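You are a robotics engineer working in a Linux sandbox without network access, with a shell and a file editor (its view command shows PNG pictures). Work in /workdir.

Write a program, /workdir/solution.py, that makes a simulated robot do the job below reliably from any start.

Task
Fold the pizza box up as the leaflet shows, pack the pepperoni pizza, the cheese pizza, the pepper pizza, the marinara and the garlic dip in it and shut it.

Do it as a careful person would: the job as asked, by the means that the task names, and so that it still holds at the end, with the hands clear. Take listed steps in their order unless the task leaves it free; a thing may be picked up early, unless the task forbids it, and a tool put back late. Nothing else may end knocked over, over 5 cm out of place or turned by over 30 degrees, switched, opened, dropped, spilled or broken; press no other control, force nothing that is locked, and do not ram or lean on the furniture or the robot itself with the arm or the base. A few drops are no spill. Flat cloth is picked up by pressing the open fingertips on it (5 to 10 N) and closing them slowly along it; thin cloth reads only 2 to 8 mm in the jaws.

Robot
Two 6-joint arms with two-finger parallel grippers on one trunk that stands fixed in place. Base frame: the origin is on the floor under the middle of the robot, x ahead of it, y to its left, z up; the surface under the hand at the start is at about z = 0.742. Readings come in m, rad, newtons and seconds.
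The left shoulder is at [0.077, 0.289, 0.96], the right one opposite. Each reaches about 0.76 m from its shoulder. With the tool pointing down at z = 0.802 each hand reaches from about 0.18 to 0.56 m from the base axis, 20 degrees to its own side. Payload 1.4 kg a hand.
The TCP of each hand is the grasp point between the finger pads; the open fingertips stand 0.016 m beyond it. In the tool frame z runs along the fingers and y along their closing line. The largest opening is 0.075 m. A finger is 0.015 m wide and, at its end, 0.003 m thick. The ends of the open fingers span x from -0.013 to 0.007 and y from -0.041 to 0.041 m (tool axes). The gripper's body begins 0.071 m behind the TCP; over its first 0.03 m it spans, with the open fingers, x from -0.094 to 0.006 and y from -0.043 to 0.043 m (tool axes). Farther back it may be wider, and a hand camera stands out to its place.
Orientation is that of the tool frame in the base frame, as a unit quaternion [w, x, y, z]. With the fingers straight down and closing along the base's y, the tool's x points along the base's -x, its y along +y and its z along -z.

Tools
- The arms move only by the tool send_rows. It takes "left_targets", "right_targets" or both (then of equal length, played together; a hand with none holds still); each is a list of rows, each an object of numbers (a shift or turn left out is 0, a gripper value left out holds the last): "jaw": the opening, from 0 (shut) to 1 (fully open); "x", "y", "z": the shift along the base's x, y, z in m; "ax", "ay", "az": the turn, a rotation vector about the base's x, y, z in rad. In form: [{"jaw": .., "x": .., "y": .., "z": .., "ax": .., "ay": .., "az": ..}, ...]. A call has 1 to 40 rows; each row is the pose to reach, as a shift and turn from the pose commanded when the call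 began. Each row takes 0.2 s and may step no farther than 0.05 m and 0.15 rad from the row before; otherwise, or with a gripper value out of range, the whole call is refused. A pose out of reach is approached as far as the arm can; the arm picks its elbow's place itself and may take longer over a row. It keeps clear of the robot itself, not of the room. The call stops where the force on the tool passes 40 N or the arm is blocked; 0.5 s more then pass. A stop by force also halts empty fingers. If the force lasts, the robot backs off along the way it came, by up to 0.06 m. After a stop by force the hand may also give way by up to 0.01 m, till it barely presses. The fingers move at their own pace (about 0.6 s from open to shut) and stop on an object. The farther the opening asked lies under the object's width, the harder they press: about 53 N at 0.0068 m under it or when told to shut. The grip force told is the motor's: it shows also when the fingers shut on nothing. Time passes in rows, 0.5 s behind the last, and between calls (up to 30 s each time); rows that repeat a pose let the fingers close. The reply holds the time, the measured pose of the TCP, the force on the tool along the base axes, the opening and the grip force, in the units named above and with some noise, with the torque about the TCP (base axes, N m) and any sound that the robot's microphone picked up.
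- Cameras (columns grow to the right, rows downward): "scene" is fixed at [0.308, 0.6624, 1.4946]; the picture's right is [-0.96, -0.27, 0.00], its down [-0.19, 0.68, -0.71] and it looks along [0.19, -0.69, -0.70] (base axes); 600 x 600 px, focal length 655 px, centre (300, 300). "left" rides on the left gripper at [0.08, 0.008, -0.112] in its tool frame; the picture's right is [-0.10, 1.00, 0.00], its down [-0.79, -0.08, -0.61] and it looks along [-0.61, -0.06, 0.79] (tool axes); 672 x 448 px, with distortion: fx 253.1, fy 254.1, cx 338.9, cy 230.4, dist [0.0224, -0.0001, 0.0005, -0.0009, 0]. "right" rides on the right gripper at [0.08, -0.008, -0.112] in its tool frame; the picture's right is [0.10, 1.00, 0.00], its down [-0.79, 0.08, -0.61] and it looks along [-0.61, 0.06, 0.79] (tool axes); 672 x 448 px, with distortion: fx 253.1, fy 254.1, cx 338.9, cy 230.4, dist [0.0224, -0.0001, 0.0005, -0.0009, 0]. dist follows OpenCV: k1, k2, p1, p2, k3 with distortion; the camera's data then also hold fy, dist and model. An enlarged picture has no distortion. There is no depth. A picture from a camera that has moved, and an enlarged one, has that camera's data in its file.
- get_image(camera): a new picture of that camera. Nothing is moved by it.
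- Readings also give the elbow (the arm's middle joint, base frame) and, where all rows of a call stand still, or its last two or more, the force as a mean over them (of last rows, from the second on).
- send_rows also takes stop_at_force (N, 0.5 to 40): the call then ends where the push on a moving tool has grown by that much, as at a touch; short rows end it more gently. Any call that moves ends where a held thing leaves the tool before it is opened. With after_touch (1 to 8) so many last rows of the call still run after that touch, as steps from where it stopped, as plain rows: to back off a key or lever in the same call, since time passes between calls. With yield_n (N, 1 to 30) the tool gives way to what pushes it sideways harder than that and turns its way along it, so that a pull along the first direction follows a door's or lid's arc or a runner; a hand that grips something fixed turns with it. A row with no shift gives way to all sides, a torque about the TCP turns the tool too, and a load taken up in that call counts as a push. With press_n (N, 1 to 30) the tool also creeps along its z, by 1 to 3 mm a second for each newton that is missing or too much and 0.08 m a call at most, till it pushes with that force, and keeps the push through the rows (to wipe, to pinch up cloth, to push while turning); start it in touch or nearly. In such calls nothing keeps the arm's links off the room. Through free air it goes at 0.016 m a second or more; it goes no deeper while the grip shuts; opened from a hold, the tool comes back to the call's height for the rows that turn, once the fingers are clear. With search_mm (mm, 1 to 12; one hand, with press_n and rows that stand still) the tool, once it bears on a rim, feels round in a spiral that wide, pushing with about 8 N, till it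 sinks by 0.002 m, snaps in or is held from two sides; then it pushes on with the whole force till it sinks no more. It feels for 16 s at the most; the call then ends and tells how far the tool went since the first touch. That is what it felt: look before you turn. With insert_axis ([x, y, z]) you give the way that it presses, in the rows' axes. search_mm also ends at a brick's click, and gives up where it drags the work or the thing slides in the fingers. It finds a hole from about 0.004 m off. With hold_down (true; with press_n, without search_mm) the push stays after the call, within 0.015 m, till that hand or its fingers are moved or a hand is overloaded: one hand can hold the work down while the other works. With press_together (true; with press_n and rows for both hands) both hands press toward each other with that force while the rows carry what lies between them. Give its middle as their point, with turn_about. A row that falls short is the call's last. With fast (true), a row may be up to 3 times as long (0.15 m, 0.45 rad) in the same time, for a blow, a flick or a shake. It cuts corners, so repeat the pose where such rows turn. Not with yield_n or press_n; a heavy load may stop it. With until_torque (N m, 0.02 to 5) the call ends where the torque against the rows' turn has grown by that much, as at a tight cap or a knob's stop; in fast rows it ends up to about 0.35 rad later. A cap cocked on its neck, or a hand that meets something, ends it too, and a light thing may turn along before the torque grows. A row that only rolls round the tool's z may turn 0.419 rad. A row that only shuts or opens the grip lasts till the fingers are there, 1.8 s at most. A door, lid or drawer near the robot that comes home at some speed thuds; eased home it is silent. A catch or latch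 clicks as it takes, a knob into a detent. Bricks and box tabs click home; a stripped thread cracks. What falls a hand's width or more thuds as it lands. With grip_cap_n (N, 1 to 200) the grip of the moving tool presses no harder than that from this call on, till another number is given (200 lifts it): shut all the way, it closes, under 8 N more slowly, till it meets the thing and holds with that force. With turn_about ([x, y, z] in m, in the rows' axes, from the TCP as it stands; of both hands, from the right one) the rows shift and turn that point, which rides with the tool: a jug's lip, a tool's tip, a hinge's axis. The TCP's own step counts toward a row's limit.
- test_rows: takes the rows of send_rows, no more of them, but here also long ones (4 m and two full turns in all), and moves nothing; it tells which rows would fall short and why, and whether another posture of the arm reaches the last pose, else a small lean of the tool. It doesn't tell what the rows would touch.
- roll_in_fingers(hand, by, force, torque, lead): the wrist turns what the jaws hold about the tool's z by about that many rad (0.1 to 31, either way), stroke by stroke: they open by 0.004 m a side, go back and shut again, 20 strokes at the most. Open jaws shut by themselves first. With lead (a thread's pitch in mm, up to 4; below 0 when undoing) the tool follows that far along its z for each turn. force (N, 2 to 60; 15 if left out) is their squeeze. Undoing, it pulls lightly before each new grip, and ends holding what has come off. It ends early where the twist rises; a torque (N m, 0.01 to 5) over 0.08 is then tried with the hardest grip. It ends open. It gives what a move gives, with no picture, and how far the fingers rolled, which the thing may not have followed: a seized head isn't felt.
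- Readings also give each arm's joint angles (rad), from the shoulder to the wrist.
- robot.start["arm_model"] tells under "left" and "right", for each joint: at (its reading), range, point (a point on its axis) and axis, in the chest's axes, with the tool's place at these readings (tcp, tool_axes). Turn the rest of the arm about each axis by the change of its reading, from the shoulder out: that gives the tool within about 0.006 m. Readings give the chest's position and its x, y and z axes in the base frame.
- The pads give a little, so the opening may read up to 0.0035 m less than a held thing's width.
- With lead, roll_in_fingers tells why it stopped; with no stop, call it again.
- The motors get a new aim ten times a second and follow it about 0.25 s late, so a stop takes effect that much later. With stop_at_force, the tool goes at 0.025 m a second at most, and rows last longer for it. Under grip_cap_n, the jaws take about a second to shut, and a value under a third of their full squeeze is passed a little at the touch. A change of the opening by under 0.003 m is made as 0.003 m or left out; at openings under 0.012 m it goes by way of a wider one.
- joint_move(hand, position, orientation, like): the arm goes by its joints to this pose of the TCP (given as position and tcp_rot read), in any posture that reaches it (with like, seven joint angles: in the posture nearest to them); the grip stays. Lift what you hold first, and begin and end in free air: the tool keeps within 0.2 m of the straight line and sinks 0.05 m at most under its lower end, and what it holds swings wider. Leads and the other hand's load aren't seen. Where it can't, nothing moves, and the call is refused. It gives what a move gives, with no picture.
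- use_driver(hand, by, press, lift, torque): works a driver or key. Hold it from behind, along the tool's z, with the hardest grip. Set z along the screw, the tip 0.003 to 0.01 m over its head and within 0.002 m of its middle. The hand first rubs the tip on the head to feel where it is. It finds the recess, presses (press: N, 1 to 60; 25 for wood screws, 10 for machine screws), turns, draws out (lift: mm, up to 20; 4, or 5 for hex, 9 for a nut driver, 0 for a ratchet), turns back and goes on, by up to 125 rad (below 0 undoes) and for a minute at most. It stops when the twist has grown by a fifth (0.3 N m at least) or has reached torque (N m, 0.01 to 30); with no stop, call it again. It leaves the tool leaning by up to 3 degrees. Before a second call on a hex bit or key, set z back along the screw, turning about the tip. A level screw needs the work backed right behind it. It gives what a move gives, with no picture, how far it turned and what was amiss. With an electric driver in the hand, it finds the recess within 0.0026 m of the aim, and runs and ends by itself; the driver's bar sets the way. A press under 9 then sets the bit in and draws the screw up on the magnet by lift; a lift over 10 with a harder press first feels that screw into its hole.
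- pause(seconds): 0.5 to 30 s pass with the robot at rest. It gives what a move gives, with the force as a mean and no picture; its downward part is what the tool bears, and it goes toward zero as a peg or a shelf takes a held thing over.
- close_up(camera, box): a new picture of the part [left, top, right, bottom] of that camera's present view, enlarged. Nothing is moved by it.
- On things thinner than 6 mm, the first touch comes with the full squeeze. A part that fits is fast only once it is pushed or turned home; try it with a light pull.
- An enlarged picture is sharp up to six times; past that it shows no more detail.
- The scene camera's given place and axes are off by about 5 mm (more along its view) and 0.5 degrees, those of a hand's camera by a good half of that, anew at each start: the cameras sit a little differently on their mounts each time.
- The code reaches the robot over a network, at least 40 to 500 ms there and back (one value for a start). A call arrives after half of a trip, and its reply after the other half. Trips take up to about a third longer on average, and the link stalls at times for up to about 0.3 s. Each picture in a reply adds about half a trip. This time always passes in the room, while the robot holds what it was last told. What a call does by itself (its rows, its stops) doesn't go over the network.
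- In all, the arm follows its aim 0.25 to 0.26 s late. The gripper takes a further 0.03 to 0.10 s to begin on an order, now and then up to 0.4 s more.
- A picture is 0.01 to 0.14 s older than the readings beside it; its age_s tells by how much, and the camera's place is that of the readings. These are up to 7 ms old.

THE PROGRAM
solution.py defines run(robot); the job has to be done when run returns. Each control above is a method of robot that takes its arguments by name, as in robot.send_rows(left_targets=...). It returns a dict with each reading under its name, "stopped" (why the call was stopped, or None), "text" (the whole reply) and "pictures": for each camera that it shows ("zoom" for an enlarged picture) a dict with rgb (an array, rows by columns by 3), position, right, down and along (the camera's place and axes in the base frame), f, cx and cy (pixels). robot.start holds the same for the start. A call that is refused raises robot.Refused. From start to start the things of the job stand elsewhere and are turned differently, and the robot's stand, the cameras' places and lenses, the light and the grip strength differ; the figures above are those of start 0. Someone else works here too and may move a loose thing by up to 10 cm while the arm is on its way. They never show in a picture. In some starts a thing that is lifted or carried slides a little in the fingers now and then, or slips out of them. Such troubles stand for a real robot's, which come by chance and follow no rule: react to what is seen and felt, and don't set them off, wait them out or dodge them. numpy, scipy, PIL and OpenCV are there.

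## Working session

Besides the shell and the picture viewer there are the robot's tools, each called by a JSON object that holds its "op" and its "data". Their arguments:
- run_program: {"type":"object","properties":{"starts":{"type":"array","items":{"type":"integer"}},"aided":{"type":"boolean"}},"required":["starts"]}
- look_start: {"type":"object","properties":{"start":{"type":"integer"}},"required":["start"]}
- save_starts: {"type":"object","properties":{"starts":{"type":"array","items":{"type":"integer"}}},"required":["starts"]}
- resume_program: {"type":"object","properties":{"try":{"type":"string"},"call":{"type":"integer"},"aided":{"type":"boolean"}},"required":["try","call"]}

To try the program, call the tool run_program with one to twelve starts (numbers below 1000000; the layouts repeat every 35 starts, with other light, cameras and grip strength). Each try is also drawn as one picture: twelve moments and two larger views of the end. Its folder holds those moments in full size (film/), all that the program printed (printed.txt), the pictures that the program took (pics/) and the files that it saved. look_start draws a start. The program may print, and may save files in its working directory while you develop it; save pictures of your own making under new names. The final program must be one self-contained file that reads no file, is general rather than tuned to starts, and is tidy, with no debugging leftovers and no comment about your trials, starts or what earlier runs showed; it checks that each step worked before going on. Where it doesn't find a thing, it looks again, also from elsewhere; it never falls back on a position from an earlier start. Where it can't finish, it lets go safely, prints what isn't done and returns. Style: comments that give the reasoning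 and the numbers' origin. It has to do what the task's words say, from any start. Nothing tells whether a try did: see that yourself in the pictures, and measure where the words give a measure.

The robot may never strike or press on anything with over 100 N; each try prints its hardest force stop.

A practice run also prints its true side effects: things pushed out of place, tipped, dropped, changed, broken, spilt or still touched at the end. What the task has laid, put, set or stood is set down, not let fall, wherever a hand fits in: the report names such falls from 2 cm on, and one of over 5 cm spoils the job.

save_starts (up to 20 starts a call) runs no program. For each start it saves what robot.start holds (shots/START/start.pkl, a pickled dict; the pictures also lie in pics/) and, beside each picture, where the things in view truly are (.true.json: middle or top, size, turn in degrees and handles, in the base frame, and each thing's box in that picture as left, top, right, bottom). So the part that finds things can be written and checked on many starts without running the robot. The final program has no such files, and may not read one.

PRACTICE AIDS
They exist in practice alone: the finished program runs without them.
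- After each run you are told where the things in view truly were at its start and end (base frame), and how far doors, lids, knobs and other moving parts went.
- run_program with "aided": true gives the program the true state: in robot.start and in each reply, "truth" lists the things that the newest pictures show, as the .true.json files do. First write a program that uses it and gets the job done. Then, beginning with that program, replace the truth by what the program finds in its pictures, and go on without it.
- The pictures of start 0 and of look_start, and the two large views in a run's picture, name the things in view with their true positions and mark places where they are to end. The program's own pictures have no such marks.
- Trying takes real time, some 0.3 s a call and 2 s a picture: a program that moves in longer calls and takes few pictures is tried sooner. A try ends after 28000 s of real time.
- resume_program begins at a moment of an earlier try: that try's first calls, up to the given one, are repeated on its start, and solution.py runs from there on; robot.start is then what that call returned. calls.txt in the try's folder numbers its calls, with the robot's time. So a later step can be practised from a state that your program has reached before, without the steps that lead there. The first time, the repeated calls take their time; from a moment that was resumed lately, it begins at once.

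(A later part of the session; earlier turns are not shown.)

```bash
cd /workdir && cat src/12_food.py src/13_pack.py
```

```text
# ---------------------------------------------------------------------------------------------
# Finding the food by the outline of its top: a pizza's cheese, which is ringed with sauce, and
# a dip's lid. A thing's frame lies in the middle of its foot, with x away from a pizza's crust.
# ---------------------------------------------------------------------------------------------

def ring(radius):
    """Points round a circle, and their outward normals."""
    normals = np.array([(cos(angle), sin(angle)) for angle in range(0, 360, 6)])
    return radius * normals, normals


def oblong(first, last, half):
    start, end, normals = sides_of([(first, -half), (last, -half), (last, half), (first, half)])
    return np.linspace(start, end, 17, axis=1)[:, 1:-1].reshape(-1, 2), np.repeat(normals, 15, 0)


def prism(points, height):
    return np.array([(x, y, z) for x, y in points for z in (0, height)])


# As measured in pictures: the whole thing's corners, the height of the outline, its points and their normals.
Shape = namedtuple("Shape", "corners level points normals")
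PIZZA = Shape(prism(mirrored([(-43, 21), (43, 21)]), 19), 16.0, *oblong(-33, 41, 19))
DIP = Shape(prism(ring(22.5)[0][::5], 21), 21.0, *ring(22.5))
PEPPERONI = PIZZA._replace(    # its cheese also ends at three slices of sausage
    points=np.vstack([PIZZA.points] + [middle + ring(10.3)[0][::3] for middle in ((-20, -2.5), (4, 1), (28, -1))]),
    normals=np.vstack([PIZZA.normals] + 3 * [-DIP.normals[::3]]))
FOOD = {"pepper pizza": PIZZA, "cheese pizza": PIZZA, "pepperoni pizza": PEPPERONI, "garlic dip": DIP, "marinara": DIP}
CHANGES = np.array(list(itertools.product(range(-3, 4), repeat=4)))    # steps in x, y, z and yaw
WELL_SEEN = 0.82    # true outlines mostly score over 0.9, chance ones under 0.75


def tint(name, colours):
    """How red or yellow colours are, as this thing's top is."""
    if name == "marinara":
        return (colours[..., 0] - colours[..., 1]) / 200
    if name == "garlic dip":
        return (colours[..., :2].min(-1) - 0.8 * colours[..., 2]) / 200
    red, green, blue = np.moveaxis(np.log(colours + 40), -1, 0)
    return np.minimum(red, green) - 0.4 * blue


def named(shape, colours, border):
    """Which of the things of this shape, if any, has these colours along a line over its top, and this one at its border."""
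    red, green, blue = border
    hue = 60 * (green - blue) / max(red - min(green, blue), 1)
    if blue > 0.85 * red:
        return None
    if shape is DIP:
        # Both lids bear print, which other round things don't.
        rough = np.abs(np.diff(colours[:, 1], 2)).mean() / red
        return "marinara" if -20 < hue < 15 and rough > 0.026 else "garlic dip" if 35 < hue < 70 and rough > 0.013 else None
    greener = np.log((colours[:, 1] + 10) / (colours[:, 0] + 10) * (red + 10) / (green + 10))
    if not 25 < hue < 70:
        return None
    if np.quantile(np.abs(greener[2:] - greener[:-2]), 0.9) < 0.045:
        return "cheese pizza"
    return "pepper pizza" if np.quantile(greener, 0.95) > 0.14 else "pepperoni pizza" if np.quantile(greener, 0.3) < -0.06 else None


def likely_places(name, way, colours, seen, step):
    """(row, column, yaw) where the edges in a picture from above best follow a thing's outline."""
    shape, image = FOOD[name], cv2.GaussianBlur(tint(name, colours), (0, 0), 0.8)
    slopes = np.dstack([cv2.Sobel(image, -1, 0, 1), cv2.Sobel(image, -1, 1, 0)]) / 8
    slopes *= cv2.erode(np.float32(seen), np.ones((5, 5)))[..., None] / (np.linalg.norm(slopes, axis=2, keepdims=True) + 0.02)
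    half, yaws, scores = int(50 / step), way + np.arange(-90, 90, 5) if shape is not DIP else [way], []
    for yaw in yaws:
        template, rotation = np.zeros((2 * half + 1, 2 * half + 1, 2), np.float32), rz(yaw)[:2, :2]
        np.subtract.at(template, tuple(np.int32(shape.points @ rotation.T / step + half + 0.5).T), shape.normals @ rotation.T)
        scores.append(cv2.matchTemplate(slopes, template, cv2.TM_CCORR) / len(shape.points))
    best = np.max(scores, 0)
    rows, columns = np.nonzero((best > 0.25) & (best == cv2.dilate(best, np.ones((half, half)))))
    order = np.argsort(-best[rows, columns])[:6]
    return [(row + half, column + half, yaws[np.argmax([score[row, column] for score in scores])])
            for row, column in zip(rows[order], columns[order])]


def fit_food(belief, view, name, guess):
    """Draw a thing's outline onto a picture from a guess of its pose. Gives how well it fits (0 to 1) and the pose."""
    shape, (camera, _) = FOOD[name], belief.camera(view)
    colours = cv2.GaussianBlur(view.rgb.astype(np.float32), (0, 0), 0.7)
    image, to_camera = tint(name, colours), inverse(camera)

    def on_top(place, points):
        return apply(place, np.c_[points, np.full(len(points), shape.level)])

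    def sample(picture, points):
        return map_coordinates(picture, view.project(apply(to_camera, points)).T[::-1], order=1, mode="nearest")

    def visible(points):
        hidden = [hides(*part, camera[:3, 3], points, 1) for part in belief.robot_solids(view.camera) + belief.box_solids()]
        return view.within(view.project(apply(to_camera, points))) & ~np.any(hidden, 0)

    def colours_at(points):
        return np.transpose([sample(colours[..., channel], points) for channel in range(3)])

    shown, place = visible(on_top(guess, shape.points + 2 * shape.normals)), guess
    if shown.mean() < 0.6:
        return 0, guess
    points, normals, spacing, half = shape.points[shown], shape.normals[shown], 0.33, 50
    across = points[:, None] + normals[:, None] * spacing * np.arange(-half, half + 1)[:, None]
    for stride in (2.0, 0.8, 0.3):
        # How steeply the tint falls on the way out across each point, and how far each change would move that point.
        profiles = sample(image, on_top(place, across.reshape(-1, 2))).reshape(len(points), -1)
        falls = np.maximum(-gaussian_filter1d(profiles, 1.5, order=1) / spacing, 0)
        eye = apply(inverse(place), camera[:3, 3])
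        slopes = np.c_[normals, np.sum((points - eye[:2]) * normals, 1) / (eye[2] - shape.level),
                       np.radians(points[:, 0] * normals[:, 1] - points[:, 1] * normals[:, 0])]
        changes = stride * CHANGES * (1, 1, 1, shape is not DIP)
        index = np.clip(np.int32(changes @ slopes.T / spacing + half + 0.5), 0, 2 * half)
        merits = gaussian_filter1d(np.log1p(falls / 0.03), 1.5 * stride)[np.arange(len(points)), index].mean(1)
        best = np.argmax(merits - ((place[2, 3] + changes[:, 2] - guess[2, 3]) / 40) ** 2)
        place = place @ pose(changes[best, :3], rz(changes[best, 3]))
    score = np.tanh(gaussian_filter1d(falls, 3)[np.arange(len(points)), index[best]] / 0.025).mean()
    rim = shape.points[:60]
    *inside, border = (on_top(place, share * rim + (1 - share) * rim.mean(0)) for share in (0.2, 0.35, 0.5, 0.65, 0.85))
    inside, border = (points[visible(points)] for points in (np.vstack(inside), border))
    if len(inside) < 140 or len(border) < 35 or named(shape, colours_at(inside), np.median(colours_at(border), 0)) != name:
        return 0, guess
    return score * min(shown.mean() + 0.15, 1), place


def find_food(belief, view, expected, middle, reach):
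    """The poses of the food that a picture shows within reach of a point, or where it is expected."""
    step, found = 2.0, {}
    xs, ys = (np.arange(value - reach, value + reach, step) for value in middle[:2])
    height = belief["box"][2] + 22    # the tops, be it on the board, on the table or in the box
    colours, seen = from_above(belief, view, xs, ys, height)
    for name, shape in FOOD.items():
        # A crust is hard to tell from the board. It is taken to start on the left; 8 mm of error would do no harm.
        way = yaw_of(expected[name]) if name in expected else -90
        fits = [fit_food(belief, view, name, pose((xs[row], ys[column], height - shape.level), rz(yaw)))
                for row, column, yaw in likely_places(name, way, colours, seen, step)]
        if name in expected:
            score, place = fit_food(belief, view, name, expected[name])
            fits.append((score + 0.12, place))
        score, place = max(fits, key=lambda fit: fit[0], default=(0, None))
        tell_food(name,fits)    # DEV
        if score > WELL_SEEN:
            found[name] = place
    return found


def note_food(cell, view, middle, reach=190):
    """Take in the food that a picture shows, and give its names."""
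    found = find_food(cell.belief, view, cell.food, middle, reach)
    for name, place in found.items():
        cell.put_food(name, place)
    return set(found)


def look_for(cell, name):
    """Look where a thing last was or else behind the other food, also with the scene camera, and then all over the table."""
    first = sorted((place[:3, 3] + (40, 0, 0) for place in cell.loose.values()), key=lambda point: point[0])[-1:]
    spots = 3 * ([cell.food[name][:3, 3]] if name in cell.food else first)
    spots += [apply(cell.lane, (x, y, 0)) for y in (250, 120, 380, 0) for x in (-20, 120, 260)]
    for number, spot in enumerate(spots):
        hand = nearer_hand(spot)
        cell.park(OTHER[hand])
        with contextlib.suppress(Trouble):
            view = cell.view_of(hand, spot + (0, 0, 20), 220, (0, -60, 60)[number % 3])
            cell.belief.see_box(view)
            if name in note_food(cell, view, spot):
                return
        if number % 3 == 2 and name in note_food(cell, cell.close_up(spot, 330), spot, 330):
            return
    raise Trouble(f"the {name} isn't to be found")


# ---------------------------------------------------------------------------------------------
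# Packing. The pizzas lie side by side against the back ears and the dips in front of them, which
# leaves a few millimetres along the walls for the lid's flaps.
# ---------------------------------------------------------------------------------------------

# Soft food dents from 7 N on. The jaws close slowly only when told to shut all the way under a
# cap, and they go in steps of 3 mm, which pass the cap by up to 3 N on a pizza.
PIZZA_GRIP, DIP_GRIP = 2.5, 4.0
CARRIED = 78.0     # the foot of a thing clears the walls at this height, even if it has slid in the fingers
# The way of each thing's foot into its place. It comes down where there is room and is then
# moved up to its neighbour, so that the arm's errors of 2 or 3 mm don't add up.
WAYS_IN = {"pepper pizza": [(14, -42, 6), (31, -54, 4)],
           "cheese pizza": [(14, 5, 6), (31, -7, 4)],
           "pepperoni pizza": [(14, 51, 6), (31, 49, 4)],
           "marinara": [(-33, -40, 28), (-46, -40, 26), (-46, -40, 6), (-35, -40, 4)],
           "garlic dip": [(-33, 40, 28), (-46, 40, 26), (-46, 40, 6), (-35, 40, 4)]}


def food_hold(slant):
    """The tool's pose on a thing: the middle of the pads' lowest part over its middle, the tips 3 mm above its foot."""
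    tool = pose((0, 0, 0), ry(-slant) @ DOWN) @ pose((4, 0, -6))
    return pose((0, 0, 3 - apply(tool, FINGER_POINTS)[:, 2].min())) @ tool


def breadth(name):
    return np.ptp(FOOD[name].corners[:, 1])


def put_path(belief, name, hold):
    """From over the box into a thing's place, and away."""
    way = WAYS_IN[name]
    steps = [Step(belief.box @ pose(point) @ hold, breadth(name) - 4, squeeze=True)
             for point in [(*way[0][:2], CARRIED), *way, (*way[-1][:2], -1)]]
    free = Step(steps[-1].tool, breadth(name) + 5)
    return steps[:1], steps[1:], [free, raised(free, CARRIED)]


def bring_path(belief, name, hold, held, over):
    """Lift a thing, turn it beside the box, and take it across the left wall in front of the ears and the lid."""
    lifted = raised(held, over.tool[2, 3] - held.tool[2, 3])
    first, last = (apply(inverse(belief.box) @ step.tool, TIP)[1] for step in (held, over))
    beside = over._replace(tool=pose((min(first, HALF_Y + 65) - last) * belief.box[:3, 1]) @ over.tool)
    return [blend(*ends, share)._replace(load=apply(inverse(hold), FOOD[name].corners))
            for ends, shares in (((lifted, beside), np.linspace(0, 1, 6)), ((beside, over), (0.25, 0.5, 0.75, 1))) for share in shares]


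def pack_path(cell, name, twist, slant, askew, aside):
    """Take a thing into the box. Where the hand comes askew or aside, to miss a neighbour, the jaws set that right.

    In the box the fingers are meant to nudge the neighbours, so those steps are rated with narrower jaws.
    """
    hold = food_hold(slant)
    held = Step(cell.food[name] @ pose((0, 0, 0), rz(twist + askew)) @ hold, breadth(name) - 4, squeeze=True)
    around = Step(held.tool @ pose((0, aside, 0)), breadth(name) + (8 if name in cell.packed else 20 + abs(askew) / 3))
    over, down, leave = put_path(cell.belief, name, hold)
    return ([raised(around, 60), raised(around, 26)], [around, held], bring_path(cell.belief, name, hold, held, over[0]),
            [step._replace(gap=20) for step in down + leave])


def pack_options(cell, name):
    ways = [(twist, 0, 0) for twist in range(0, 360, 20)]
    if FOOD[name] is not DIP:
        ways = itertools.product((0, 180), (0, -12, 12), [0] if name in cell.packed else (0, -6, 6))
    return [(abs(askew) / 2 + abs(aside) + abs(slant - 15) / 8, partial(pack_path, cell, name, twist, slant, askew, aside))
            for (twist, askew, aside), slant in itertools.product(ways, (-8, 0, 8, 15, 25, 35))]


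def rake_path(cell, name, twist, distance, rotation):
    """The flat of the shut fingers comes down on one side of a thing and moves it this far."""
    frame, corners = cell.food[name] @ pose((0, 0, 0), rz(twist)), FOOD[name].corners @ rz(twist)
    behind, drawn = (fingers_at(frame, (corners[:, 0].max() + 16 - way, 0, 6) - 3 * rotation[:, 0], rotation) for way in (0, distance))
    leave = [raised(blend(behind, drawn, 1 - 20 / distance), 8), raised(drawn, 60)]
    load = apply(inverse(drawn.tool) @ frame, 0.8 * corners + (16 - distance, 0, 0))    # it may brush along a neighbour
    return [raised(behind, 60), raised(behind, 24)], [behind, drawn._replace(load=load)], leave


def reach_for_food(cell, name, options):
    """Go to just over a thing and look, till it is seen to lie where the hand went.

    Glare or the box may hide it from there; then it will do that a look from elsewhere has shown it unmoved.
    """
    def lies_at(place):
        return np.abs(apply(cell.food[name], FOOD[name].corners) - apply(place, FOOD[name].corners)).max() < 10

    unmoved = False
    for _ in range(5):
        place = cell.food[name]
        cost, hand, make, _ = cell.choose(options, (name, "base"))
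        if make is None:
            raise Trouble(f"no arm can get at the {name}")
        note('chose',hand,f'{cost:.1f}',make.func.__name__,brief(make.args[2:]),None)    # DEV
        cell.park(OTHER[hand])
        cell.go(hand, make()[0][0])
        cell.settle(hand, make()[0][1:])
        seen = name in note_food(cell, cell.picture(hand), place[:3, 3])
        if lies_at(place) if seen else unmoved:
            return hand, make
        cell.lift_off(hand)
        if not seen:
            look_for(cell, name)
        unmoved = lies_at(place)
    raise Trouble(f"the {name} doesn't stay in its place")


def holds(cell, hand, name):
    return -12 < cell.belief.gap(hand) - breadth(name) < 5


def grip_food(cell, hand, name, step):
    """Close on a thing and then keep that opening: jaws that are left told to shut tighten now and then, and dent it."""
    arm = cell.arms[hand]
    arm.squeeze_to = 0
    cell.move(hand, [step], rest=10, grip_cap_n=DIP_GRIP if FOOD[name] is DIP else PIZZA_GRIP)
    show(cell,hand,'held')    # DEV
    if not holds(cell, hand, name):
        raise Trouble(f"the {name} isn't in the {hand} hand")
    arm.squeeze_to = cell.belief.gap(hand) - 0.5


def check_held(cell, hand, name):
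    if cell.belief.reading[hand + "_finger_force"] < 0.6:    # it has come loose or is gone
        grip_food(cell, hand, name, cell.arms[hand].aimed())


def aim_at_box(cell, hand, name, hold):
    """From over the box, see where it stands, and follow it if it has been moved."""
    belief = cell.belief
    for _ in range(4):
        check_held(cell, hand, name)
        view, before = cell.picture(hand), belief["box"][:2]
        belief.box_may_slide(3)
        seen = belief.see_box(view, 0.6) or find_box(belief, view) or find_box(belief, cell.picture("scene"))
        if seen and np.linalg.norm(belief["box"][:2] - before) < 8:
            return
        cell.move(hand, [raised(put_path(belief, name, hold)[0][0], 0 if seen else 50)])
    raise Trouble("the box isn't to be found")


def rake(cell, name, moves, leans):
    """Make the best of these moves (dislike, twist, distance) with the best of these leans (bearing, lean)."""
    options = [(dislike + lean / 8, partial(rake_path, cell, name, twist, distance, leaning(bearing, lean) @ rz(heading)))
               for (dislike, twist, distance), (bearing, lean), heading in itertools.product(moves, leans, (90, -90))]
    hand, make = reach_for_food(cell, name, options)
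    near, draw, leave = make()
    cell.settle(hand, near[1:])
    cell.move(hand, draw + leave, speed=40)
    cell.put_food(name, pose(draw[1].tool[:3, 3] - draw[0].tool[:3, 3]) @ cell.food[name])
    look_for(cell, name)


def draw_nearer(cell, name, farthest):
    """Bring a thing within this distance of an arm's foot. A leaning finger reaches 120 mm farther than the jaws."""
    distance = min(np.linalg.norm((cell.food[name][:3, 3] - arm.chain.points[0])[:2]) for arm in cell.arms.values())
    if distance > farthest:
        twists = (90, -90) if FOOD[name] is not DIP else range(0, 360, 30)
        rake(cell, name, [(0, twist, distance - farthest + 50) for twist in twists], [(0, lean) for lean in (22, 30, 38, 45)])


def push_apart(cell, name, least):
    """Where other food leaves a finger less room than this, push a pizza lengthways out of the row."""
    others = [(place, solid(FOOD[other].corners)) for other, place in cell.food.items() if other != name]

    def room(shift):
        return distance_to(others)(apply(cell.food[name], [(shift + x, y, 10) for x in (-10, 0, 10) for y in (-21, 21)]))

    if FOOD[name] is not DIP and name not in cell.packed and room(0) < least:
        moves = [(distance / 5 + 3 * max(20 - room((16 - distance) * cos(twist)), 0), twist, distance)
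                 for twist, distance in itertools.product((0, 180), (45, 60, 75, 90))]
        rake(cell, name, moves, list(itertools.product((0, 90, -90), (5, 20, 32, 45))))


def take(cell, hand, name, near, around, held):
    """Come down round a thing and grip it. Gives how far the fingers have ended from their aim."""
    arm = cell.arms[hand]
    cell.settle(hand, near[1:])
    cell.move(hand, [around], speed=50, rest=1)
    show(cell,hand,'around')    # DEV
    if arm.lag()[2] < -8:    # in free air the arm ends up to 7 mm high
        raise Trouble(f"the {hand} hand has come down on something")
    if arm.lag()[2] < -3:
        arm.amend(0.6)
    grip_food(cell, hand, name, held)
    return -arm.lag()


def pack(cell, name, attempt):
    belief = cell.belief
    look_for(cell, name)
    push_apart(cell, name, 14 if attempt else 8)
    draw_nearer(cell, name, 550 if attempt < 2 else 510)
    options = pack_options(cell, name)
    places = [in_lane(cell, x, yaw, left) for x in (370, 330, 410) for yaw, left in ((-20, 15), (0, 0), (-35, 25))]
    make_room(cell, places, partial(cell.choose, options, (name, "base")), 200)
    hand, make = reach_for_food(cell, name, options)
    near, (around, held), carry, _ = make()
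    twist, hold = make.args[2], food_hold(make.args[3])
    try:
        miss = take(cell, hand, name, near, around, held) @ (held.tool @ inverse(hold))[:3, :3]
        hold = pose(miss * (1, 0, 1)) @ hold    # across, the jaws have centred it
        cell.move(hand, carry, speed=80, rest=1)
        aim_at_box(cell, hand, name, hold)
        over, down, leave = put_path(belief, name, hold)
        cell.settle(hand, over)
        check_held(cell, hand, name)
        cell.move(hand, down, speed=40, rest=2)
    except Trouble:
        now = cell.arms[hand].aimed()
        if now.squeeze and holds(cell, hand, name):    # take it back
            cell.move(hand, [raised(now, carry[0].tool[2, 3] - now.tool[2, 3]), carry[0], held], speed=80, rest=1)
        cell.move(hand, [cell.arms[hand].aimed()._replace(gap=max(around.gap, belief.gap(hand) + 4), squeeze=False)], rest=3)
        raise
    show(cell,hand,'down')    # DEV
    cell.move(hand, leave[:1], rest=4)
    cell.move(hand, leave[1:], speed=50)
    cell.put_food(name, down[-1].tool @ inverse(hold) @ pose((0, 0, 0), rz(-twist)))
    belief.box_may_slide(4)
    look_for(cell, name)


def room_round(cell, name):
    """The least room between a thing and the walls, less what the lid's flaps take."""
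    if name not in cell.packed:
        return -np.inf
    x, y, z = apply(cell.packed[name], FOOD[name].corners).T
    return min(x.min() + 64, HALF_X + 2 - x.max(), 83 - np.abs(y).max(), 32 - z.max())


def repack_dips(cell):
    """Move back the dips that have slid to where the lid's front flap comes down, and tell whether there were any."""
    dips = [name for name in WAYS_IN if FOOD[name] is DIP]
    for name in dips:
        look_for(cell, name)
    strays = [name for name in dips if room_round(cell, name) < 0.5]
    for name in strays:
        pack(cell, name, 0)
    return bool(strays)
```

```bash
cd /workdir && cat src/14_main.py && cat mk fin exp_full.py exp_tumble.py src/dev.py
```

```text
# ---------------------------------------------------------------------------------------------
# The job. Every step ends with a look at the box, and is repeated till that shows it done.
# ---------------------------------------------------------------------------------------------

def survey(cell):
    """Find the blank, and by it the errors of both arms and all cameras."""
    belief = cell.belief
    find_box(belief, cell.scene)
    for hand in HANDS:
        belief.see_fingertips(View(hand, cell.robot.start["pictures"][hand]))
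    for hand, s in zip(HANDS, (1, -1)):
        cell.lane = belief.box
        cell.inspect(hand)
        for point, heading in (((-40, s * 80, 0), s * 30), ((90, s * 70, 0), -s * 30), ((60, -s * 70, 0), -s * 60)):
            with contextlib.suppress(Trouble):    # the far side may be out of this hand's reach
                view = cell.view_of(hand, apply(belief.box, point), 200, heading)
                belief.see_fingertips(view)
                belief.see_box(view)
    cell.lane = belief.box
    for name in FOOD:
        if name not in cell.food:
            look_for(cell, name)


def lift_lid(cell, attempt):
    if cell.belief["back"] + cell.belief["lid"] < 19:
        tip_box(cell, "back", 60, 340, SETTING)
    raise_lid(cell)


# A step is done when its measure is good; after a second attempt, fair will do.
Job = namedtuple("Job", "text action measure good fair")


def jobs(cell):
    belief = cell.belief

    def angle(*names):
        return lambda: sum(belief[name] for name in names)

    # The ears must pass under the rolled front wall, and the lid's side flaps inside the walls.
    for side in HANDS:
        yield Job(f"fold the {side} side up", partial(fold_flap, cell, side, FARTHEST), angle(side), 82, 76)
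    for ear in ("left front ear", "right front ear"):
        yield Job(f"fold the {ear} in", partial(fold_ear, cell, ear, 138), angle(ear), 70, 62)
    for ear in ("right back ear", "left back ear"):
        yield Job(f"fold the {ear} in", partial(fold_ear, cell, ear, 152), angle(ear), 86, 84)
    yield Job("roll the front wall over and lock it", partial(fold_front, cell), lambda: bool(belief.locked), True, True)
    for side in HANDS:
        yield Job(f"fold the lid's {side} flap", partial(fold_flap, cell, side + " flap", FARTHEST), angle(side + " flap"), 86, 82)
    # The lip is left springy: its pressure on the inner wall is what keeps the lid shut.
    yield Job("fold the lid's front flap", partial(fold_flap, cell, "lip", 112), angle("lip"), 58, 50)
    yield Job("raise the back wall and the lid", partial(lift_lid, cell), angle("back", "lid"), 37, 33)
    for name in WAYS_IN:
        yield Job(f"pack the {name}", partial(pack, cell, name), partial(room_round, cell, name), -2, -10)
    yield Job("shut the lid", partial(shut_lid, cell), angle("back", "lid"), 176.5, 176)


def insist(cell, job):
    for attempt in range(5):
        try:
            job.action(attempt)
        except (Trouble, cell.robot.Refused) as trouble:
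            print(f"Trouble when trying to {job.text}: {trouble}")
            note('TROUBLE',job.text,trouble)    # DEV
            cell.let_go()
            cell.belief.box_may_slide(12)
            cell.inspect(cell.last_moved, 2)
        note(f'JOB {job.text} #{attempt} -> {job.measure():.0f}')    # DEV
        if job.measure() >= (job.fair if attempt else job.good):
            return
    raise Trouble("five attempts have failed")


def run(robot):
    cell = Cell(robot)
    left_to_do = list(jobs(cell))
    try:
        survey(cell)
        while left_to_do:
            insist(cell, left_to_do[0])
            del left_to_do[0]
    except (Trouble, robot.Refused) as trouble:
        print(f"Stopped: {trouble}. Not done: {'; '.join(job.text for job in left_to_do)}.")
        cell.let_go()
    for hand in HANDS:
        with contextlib.suppress(Trouble, robot.Refused):
            cell.park(hand)
#!/bin/bash
# mk exp.py : builds a development solution.py
cd /workdir; cat src/[0-9]*.py src/dev.py ${1:-exp.py} > solution.py; python3 -c "import ast;ast.parse(open('solution.py').read())"
#!/bin/bash
# builds the final solution.py
cd /workdir; cat src/[0-9]*.py | grep -v '# DEV' > solution.py; python3 -c "exec(open('solution.py').read())"; wc solution.py
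@guarded
def run(robot):
    cell=play(robot)
    for h in HANDS: cell.park(h)
# drops at chosen places in the box frame
DROPS=dict(zip(WAYS_IN,[(14,98),(-25,84),(50,70),(-33,98),(-33,84)]))
def drop(cell,name,at):
    belief=cell.belief
    look_for(cell,name);draw_nearer(cell,name,550)
    hand,make=reach_for_food(cell,name,pack_options(cell,name))
    near,(around,held),carry,_=make()
    take(cell,hand,name,near,around,held)
    s=carry[-1]._replace(tool=belief.box@pose((*at,CARRIED))@food_hold(make.args[3]))
    cell.move(hand,carry[:6]+[s],speed=80,rest=1)
    s=s._replace(squeeze=False,gap=56);cell.arms[hand].step=s
    cell.move(hand,[s],rest=3);cell.move(hand,[raised(s,30)])
    for h in (0,-60,60):
        v=cell.view_of('left',apply(belief.box,(*at,20)),220,h);belief.see_box(v);note_food(cell,v,apply(belief.box,(*at,0)))
    T=_S['truth']
    if name in T and 'pizza box' in T:
        t=T['pizza box'];note('DROPPED',name,at,apply(inverse(pose(np.array(t['centre'])*1000,rz(t['yaw']+90))),np.array(T[name]['centre'])*1000))
    if name not in cell.packed and np.linalg.norm(cell.food[name][:2,3]-held.tool[:2,3])<20: cell.loose[name]=belief.box@pose((*at,0))
@guarded
def run(robot):
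    cell=begin(robot,'/workdir/m.pkl')
    for n,at in DROPS.items(): drop(cell,n,at)

# ======================= development only =======================
import pickle as _pk, os as _os, time as _time
np.set_printoptions(precision=1,suppress=True,linewidth=220)
_log=open('log.txt','w'); _S={'n':0,'calls':0,'truth':{},'cell':None}
def note(*a):
    _log.write(' '.join(f'{x:.2f}' if isinstance(x,(float,np.floating)) else str(x) for x in a)+'\n');_log.flush()
_N={'left side':'left','right side':'right','front wall':'front','wall top':'top','inner wall':'inner','back wall':'back','left lid wing':'left flap','right lid wing':'right flap','front flap':'lip','lid flap':'lip'}
def _sh(n): return {'left':'L','right':'R'}.get(n,''.join(w[0] for w in n.split()) if ' ' in n else n)
class Spy:
    def __init__(s,r): s._r=r; s.start=r.start; s.Refused=r.Refused; s._t(r.start)
    def _t(s,r):
        _S['truth']={_N.get(n:=x['name'].replace('pizza box ',''),n):x for x in r.get('truth',[])}
    def __getattr__(s,n):
        def f(**k):
            r=getattr(s._r,n)(**k);_S['calls']+=1;s._t(r)
            for l in r['text'].split('\n'):
                if any(w in l for w in('sound','click','heard','thud','left the','slip','reach','stopped')): note('  TEXT',l)
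            return r
        return f
def truth(full=False):
    T=_S['truth'];b=T.get('pizza box')
    now={_sh(k):(f"{v['now']:.0f}" if abs(v['now'])>2.5 else '0') for k,v in sorted(T.items()) if 'now' in v}
    if b: now['box']='(%.0f %.0f %.0f y%.0f t%.0f)'%(*np.array(b['centre'])*1000,b['yaw']+90,b['tilt'])
    old=_S.setdefault('told',{});out=' '.join(f'{k}={v}' for k,v in now.items() if old.get(k,'0')!=v or(full and v!='0'));old.update(now)
    return 'T '+out if out else ''
def est(b): return f"E {b['box'][[0,1,2,5]]} "+' '.join(f'{_sh(k)}={b[k]:.0f}'+'?'*(k in b.vague()) for k in sorted(CREASES) if abs(b[k])>2.5)
def show(cell,h,t='',finger=0):
    b=cell.belief;a=cell.arms[h];want=apply(inverse(b.box)@a.step.tool,TIP+(0,finger*a.step.gap/2,0));r=b.reading
    note(f"#{_S['calls']} {t} {h[0]} tip",cell.tip(h,finger),'err',cell.tip(h,finger)-want,'rot',np.degrees(rotvec(b.tool(h)[:3,:3]@a.step.tool[:3,:3].T))@b.box[:3,:3],'F',np.array(r[h+'_ft_force']),f"gap {b.gap(h):.1f}/{r[h+'_finger_force']:.1f}",truth())
def tell_fit(self,view):
    _S['q'].append(f'{self.share:.2f}'+','.join(map(_sh,self.doubted[:3])))
    im=view.rgb[...,::-1].copy();l=self.outline(view,np.arange(len(EDGE_POINT)),self.robot_solids(view.camera))
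    for p,s in zip(l.pixels,self.support(view,l)): cv2.circle(im,(int(p[0]*8),int(p[1]*8)),7,(255,0,0) if s>.5 else (0,0,255),-1,cv2.LINE_AA,3)
    cv2.imwrite(f"fit_{_S['calls']:03}_{view.camera}.jpg",im)
_see=Belief.see_box
def _see_box(self,view,*a):
    n=f"{_S['calls']:03}_{view.camera}";_S['q']=[]
    pre=(self.state.copy(),self.covariance.copy(),{k:v for k,v in self.reading.items() if k!='pictures'})
    _pk.dump((pre,{k:v for k,v in view.__dict__.items() if k!='tree'},_S['truth'],{k:v for k,v in _S['start'].items() if k!='pictures'}),open(f'look_{n}.pkl','wb'))
    ok=_see(self,view,*a)
    e,t=errs(self) if ok else "LOST",truth()
    if e or t or len(_S['q'])>1 or self.share<.85: note(f"  look {n} q={'/'.join(_S['q'])}",e,t)
    return ok
Belief.see_box=_see_box
def snap(cell,p=(0,0,20),r=130,cam='scene'):
    v=cell.close_up(apply(cell.belief.box,p),r) if cam=='scene' else cell.picture(cam)
    cv2.imwrite(f"snap_{_S['calls']:03}.jpg",v.rgb[...,::-1]);note('  snap',_S['calls'],truth())
def mark(cell,name):
    cell.belief.reading=cell.robot.pause(seconds=.5)
    d={k:v for k,v in cell.__dict__.items() if k not in('robot','belief','arms','scene')};d['_locked']=cell.belief.locked
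    _pk.dump((_S['start'],cell.belief.state,cell.belief.covariance,{h:(a.command,a.joints,a.heading,tuple(a.step)) for h,a in cell.arms.items()},d,_S['calls']),open(f'mark_{name}.pkl','wb'))
    note('MARK',name,'call',_S['calls'],'t',cell.belief.reading['time'])
def begin(robot,saved=None):
    robot=Spy(robot);_S['start']=now=robot.start
    if saved is None: return Cell(robot)
    robot.start,x,P,arms,d,_S['calls']=_pk.load(open(saved,'rb'));_S['start']=robot.start
    cell=Cell(robot);cell.__dict__.update(d);b=cell.belief;b.state,b.covariance,b.reading=x,P,now;b.locked=d.get('_locked',set())
    for h,a in cell.arms.items(): a.command,a.joints,a.heading,s=arms[h];a.step=Step(*s);a.step=a.step._replace(push=np.r_[a.step.push,0,0,0][:6])
    return cell
def zoomtip(cell,h,box=(270,140,410,233)):
    im=cell.robot.close_up(camera=h,box=list(box))['pictures']['zoom']['rgb'];cv2.imwrite(f"snap_{_S['calls']:03}.jpg",np.asarray(im)[...,::-1])
def brief(a):
    if isinstance(a,dict): return '{'+' '.join(f'{_sh(k)}:{brief(v)}' for k,v in a.items())+'}'
    if isinstance(a,(tuple,list)): return '('+' '.join(map(brief,a))+')'
    if isinstance(a,np.ndarray): return brief(list(a[:3,3] if len(a)==4 and a.ndim>1 else 100*a[:,2] if a.ndim>1 else a))
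    return f'{a:.0f}' if isinstance(a,(float,np.floating)) else str(a)[:30]
def guarded(f):
    def run(robot):
        try: f(robot)
        except Exception:
            import traceback;note(traceback.format_exc()[-700:])
    return run
def errs(b):
    T=_S['truth'];out=[f"{_sh(k)}={b[k]:.0f}{'?'*(k in b.vague())}"+(f"({T[k]['now']:.0f})" if k in T else '') for k in CREASES if k in b.vague() or k in T and abs(b[k]-T[k]['now'])>3.5]
    if 'pizza box' in T:
        t=T['pizza box'];d=b['box'][[0,1,2,5]]-[*np.array(t['centre'])*1000,t['yaw']+90]
        if np.abs(d-_S.get('d',0)).max()>2.5: out.append(f'dbox={d}');_S['d']=d
    elif not T: return est(b)
    return 'E '+' '.join(out) if out else ''
def play(robot,first=0,last=99,saved=None):
    cell=begin(robot,saved)
    if not saved: survey(cell);mark(cell,'0')
    for i,job in list(enumerate(jobs(cell)))[first:last]:
        insist(cell,job);mark(cell,str(i+1))
    return cell

F={'rough':0}
def tell_food(n,fits): F[n]=fits
def keep(cell,view):
    b=cell.belief
    pre=(b.state.copy(),b.covariance.copy(),{k:v for k,v in b.reading.items() if k!='pictures'})
    _pk.dump((pre,{k:v for k,v in view.__dict__.items() if k!='tree'},_S['truth'],{k:v for k,v in _S['start'].items() if k!='pictures'}),open(f"food_{_S['calls']:03}_{view.camera}.pkl",'wb'))
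_nf=note_food
def note_food(cell,view,*a):
    keep(cell,view);r=_nf(cell,view,*a);T=_S['truth'];out=[];cv2.imwrite(f"food_{_S['calls']:03}.jpg",view.rgb[...,::-1])
    for n in sorted(r):
        s=n[:7].strip()+'%.2f'%max(f[0] for f in F[n])
        if n in T:
            c=np.array(T[n]['centre'])*1000-(0,0,T[n]['size'][2]*500);d=cell.food[n][:3,3]-c
            if n in cell.packed and 'pizza box' in T:
                t=T['pizza box'];q=apply(inverse(pose(np.array(t['centre'])*1000,rz(t['yaw']+90))),c);d=cell.packed[n][:3,3]-q
                if np.abs(q-_S.get(n,0)).max()>2: s+=f"@{brief(q)}y{T[n]['yaw']-t['yaw']-90:.0f}";_S[n]=q
            if np.abs(d).max()>3.5: s+='d'+brief(d)
        out.append(s)
    note(f"  food {_S['calls']}{view.camera[0]}",*out);return r
```

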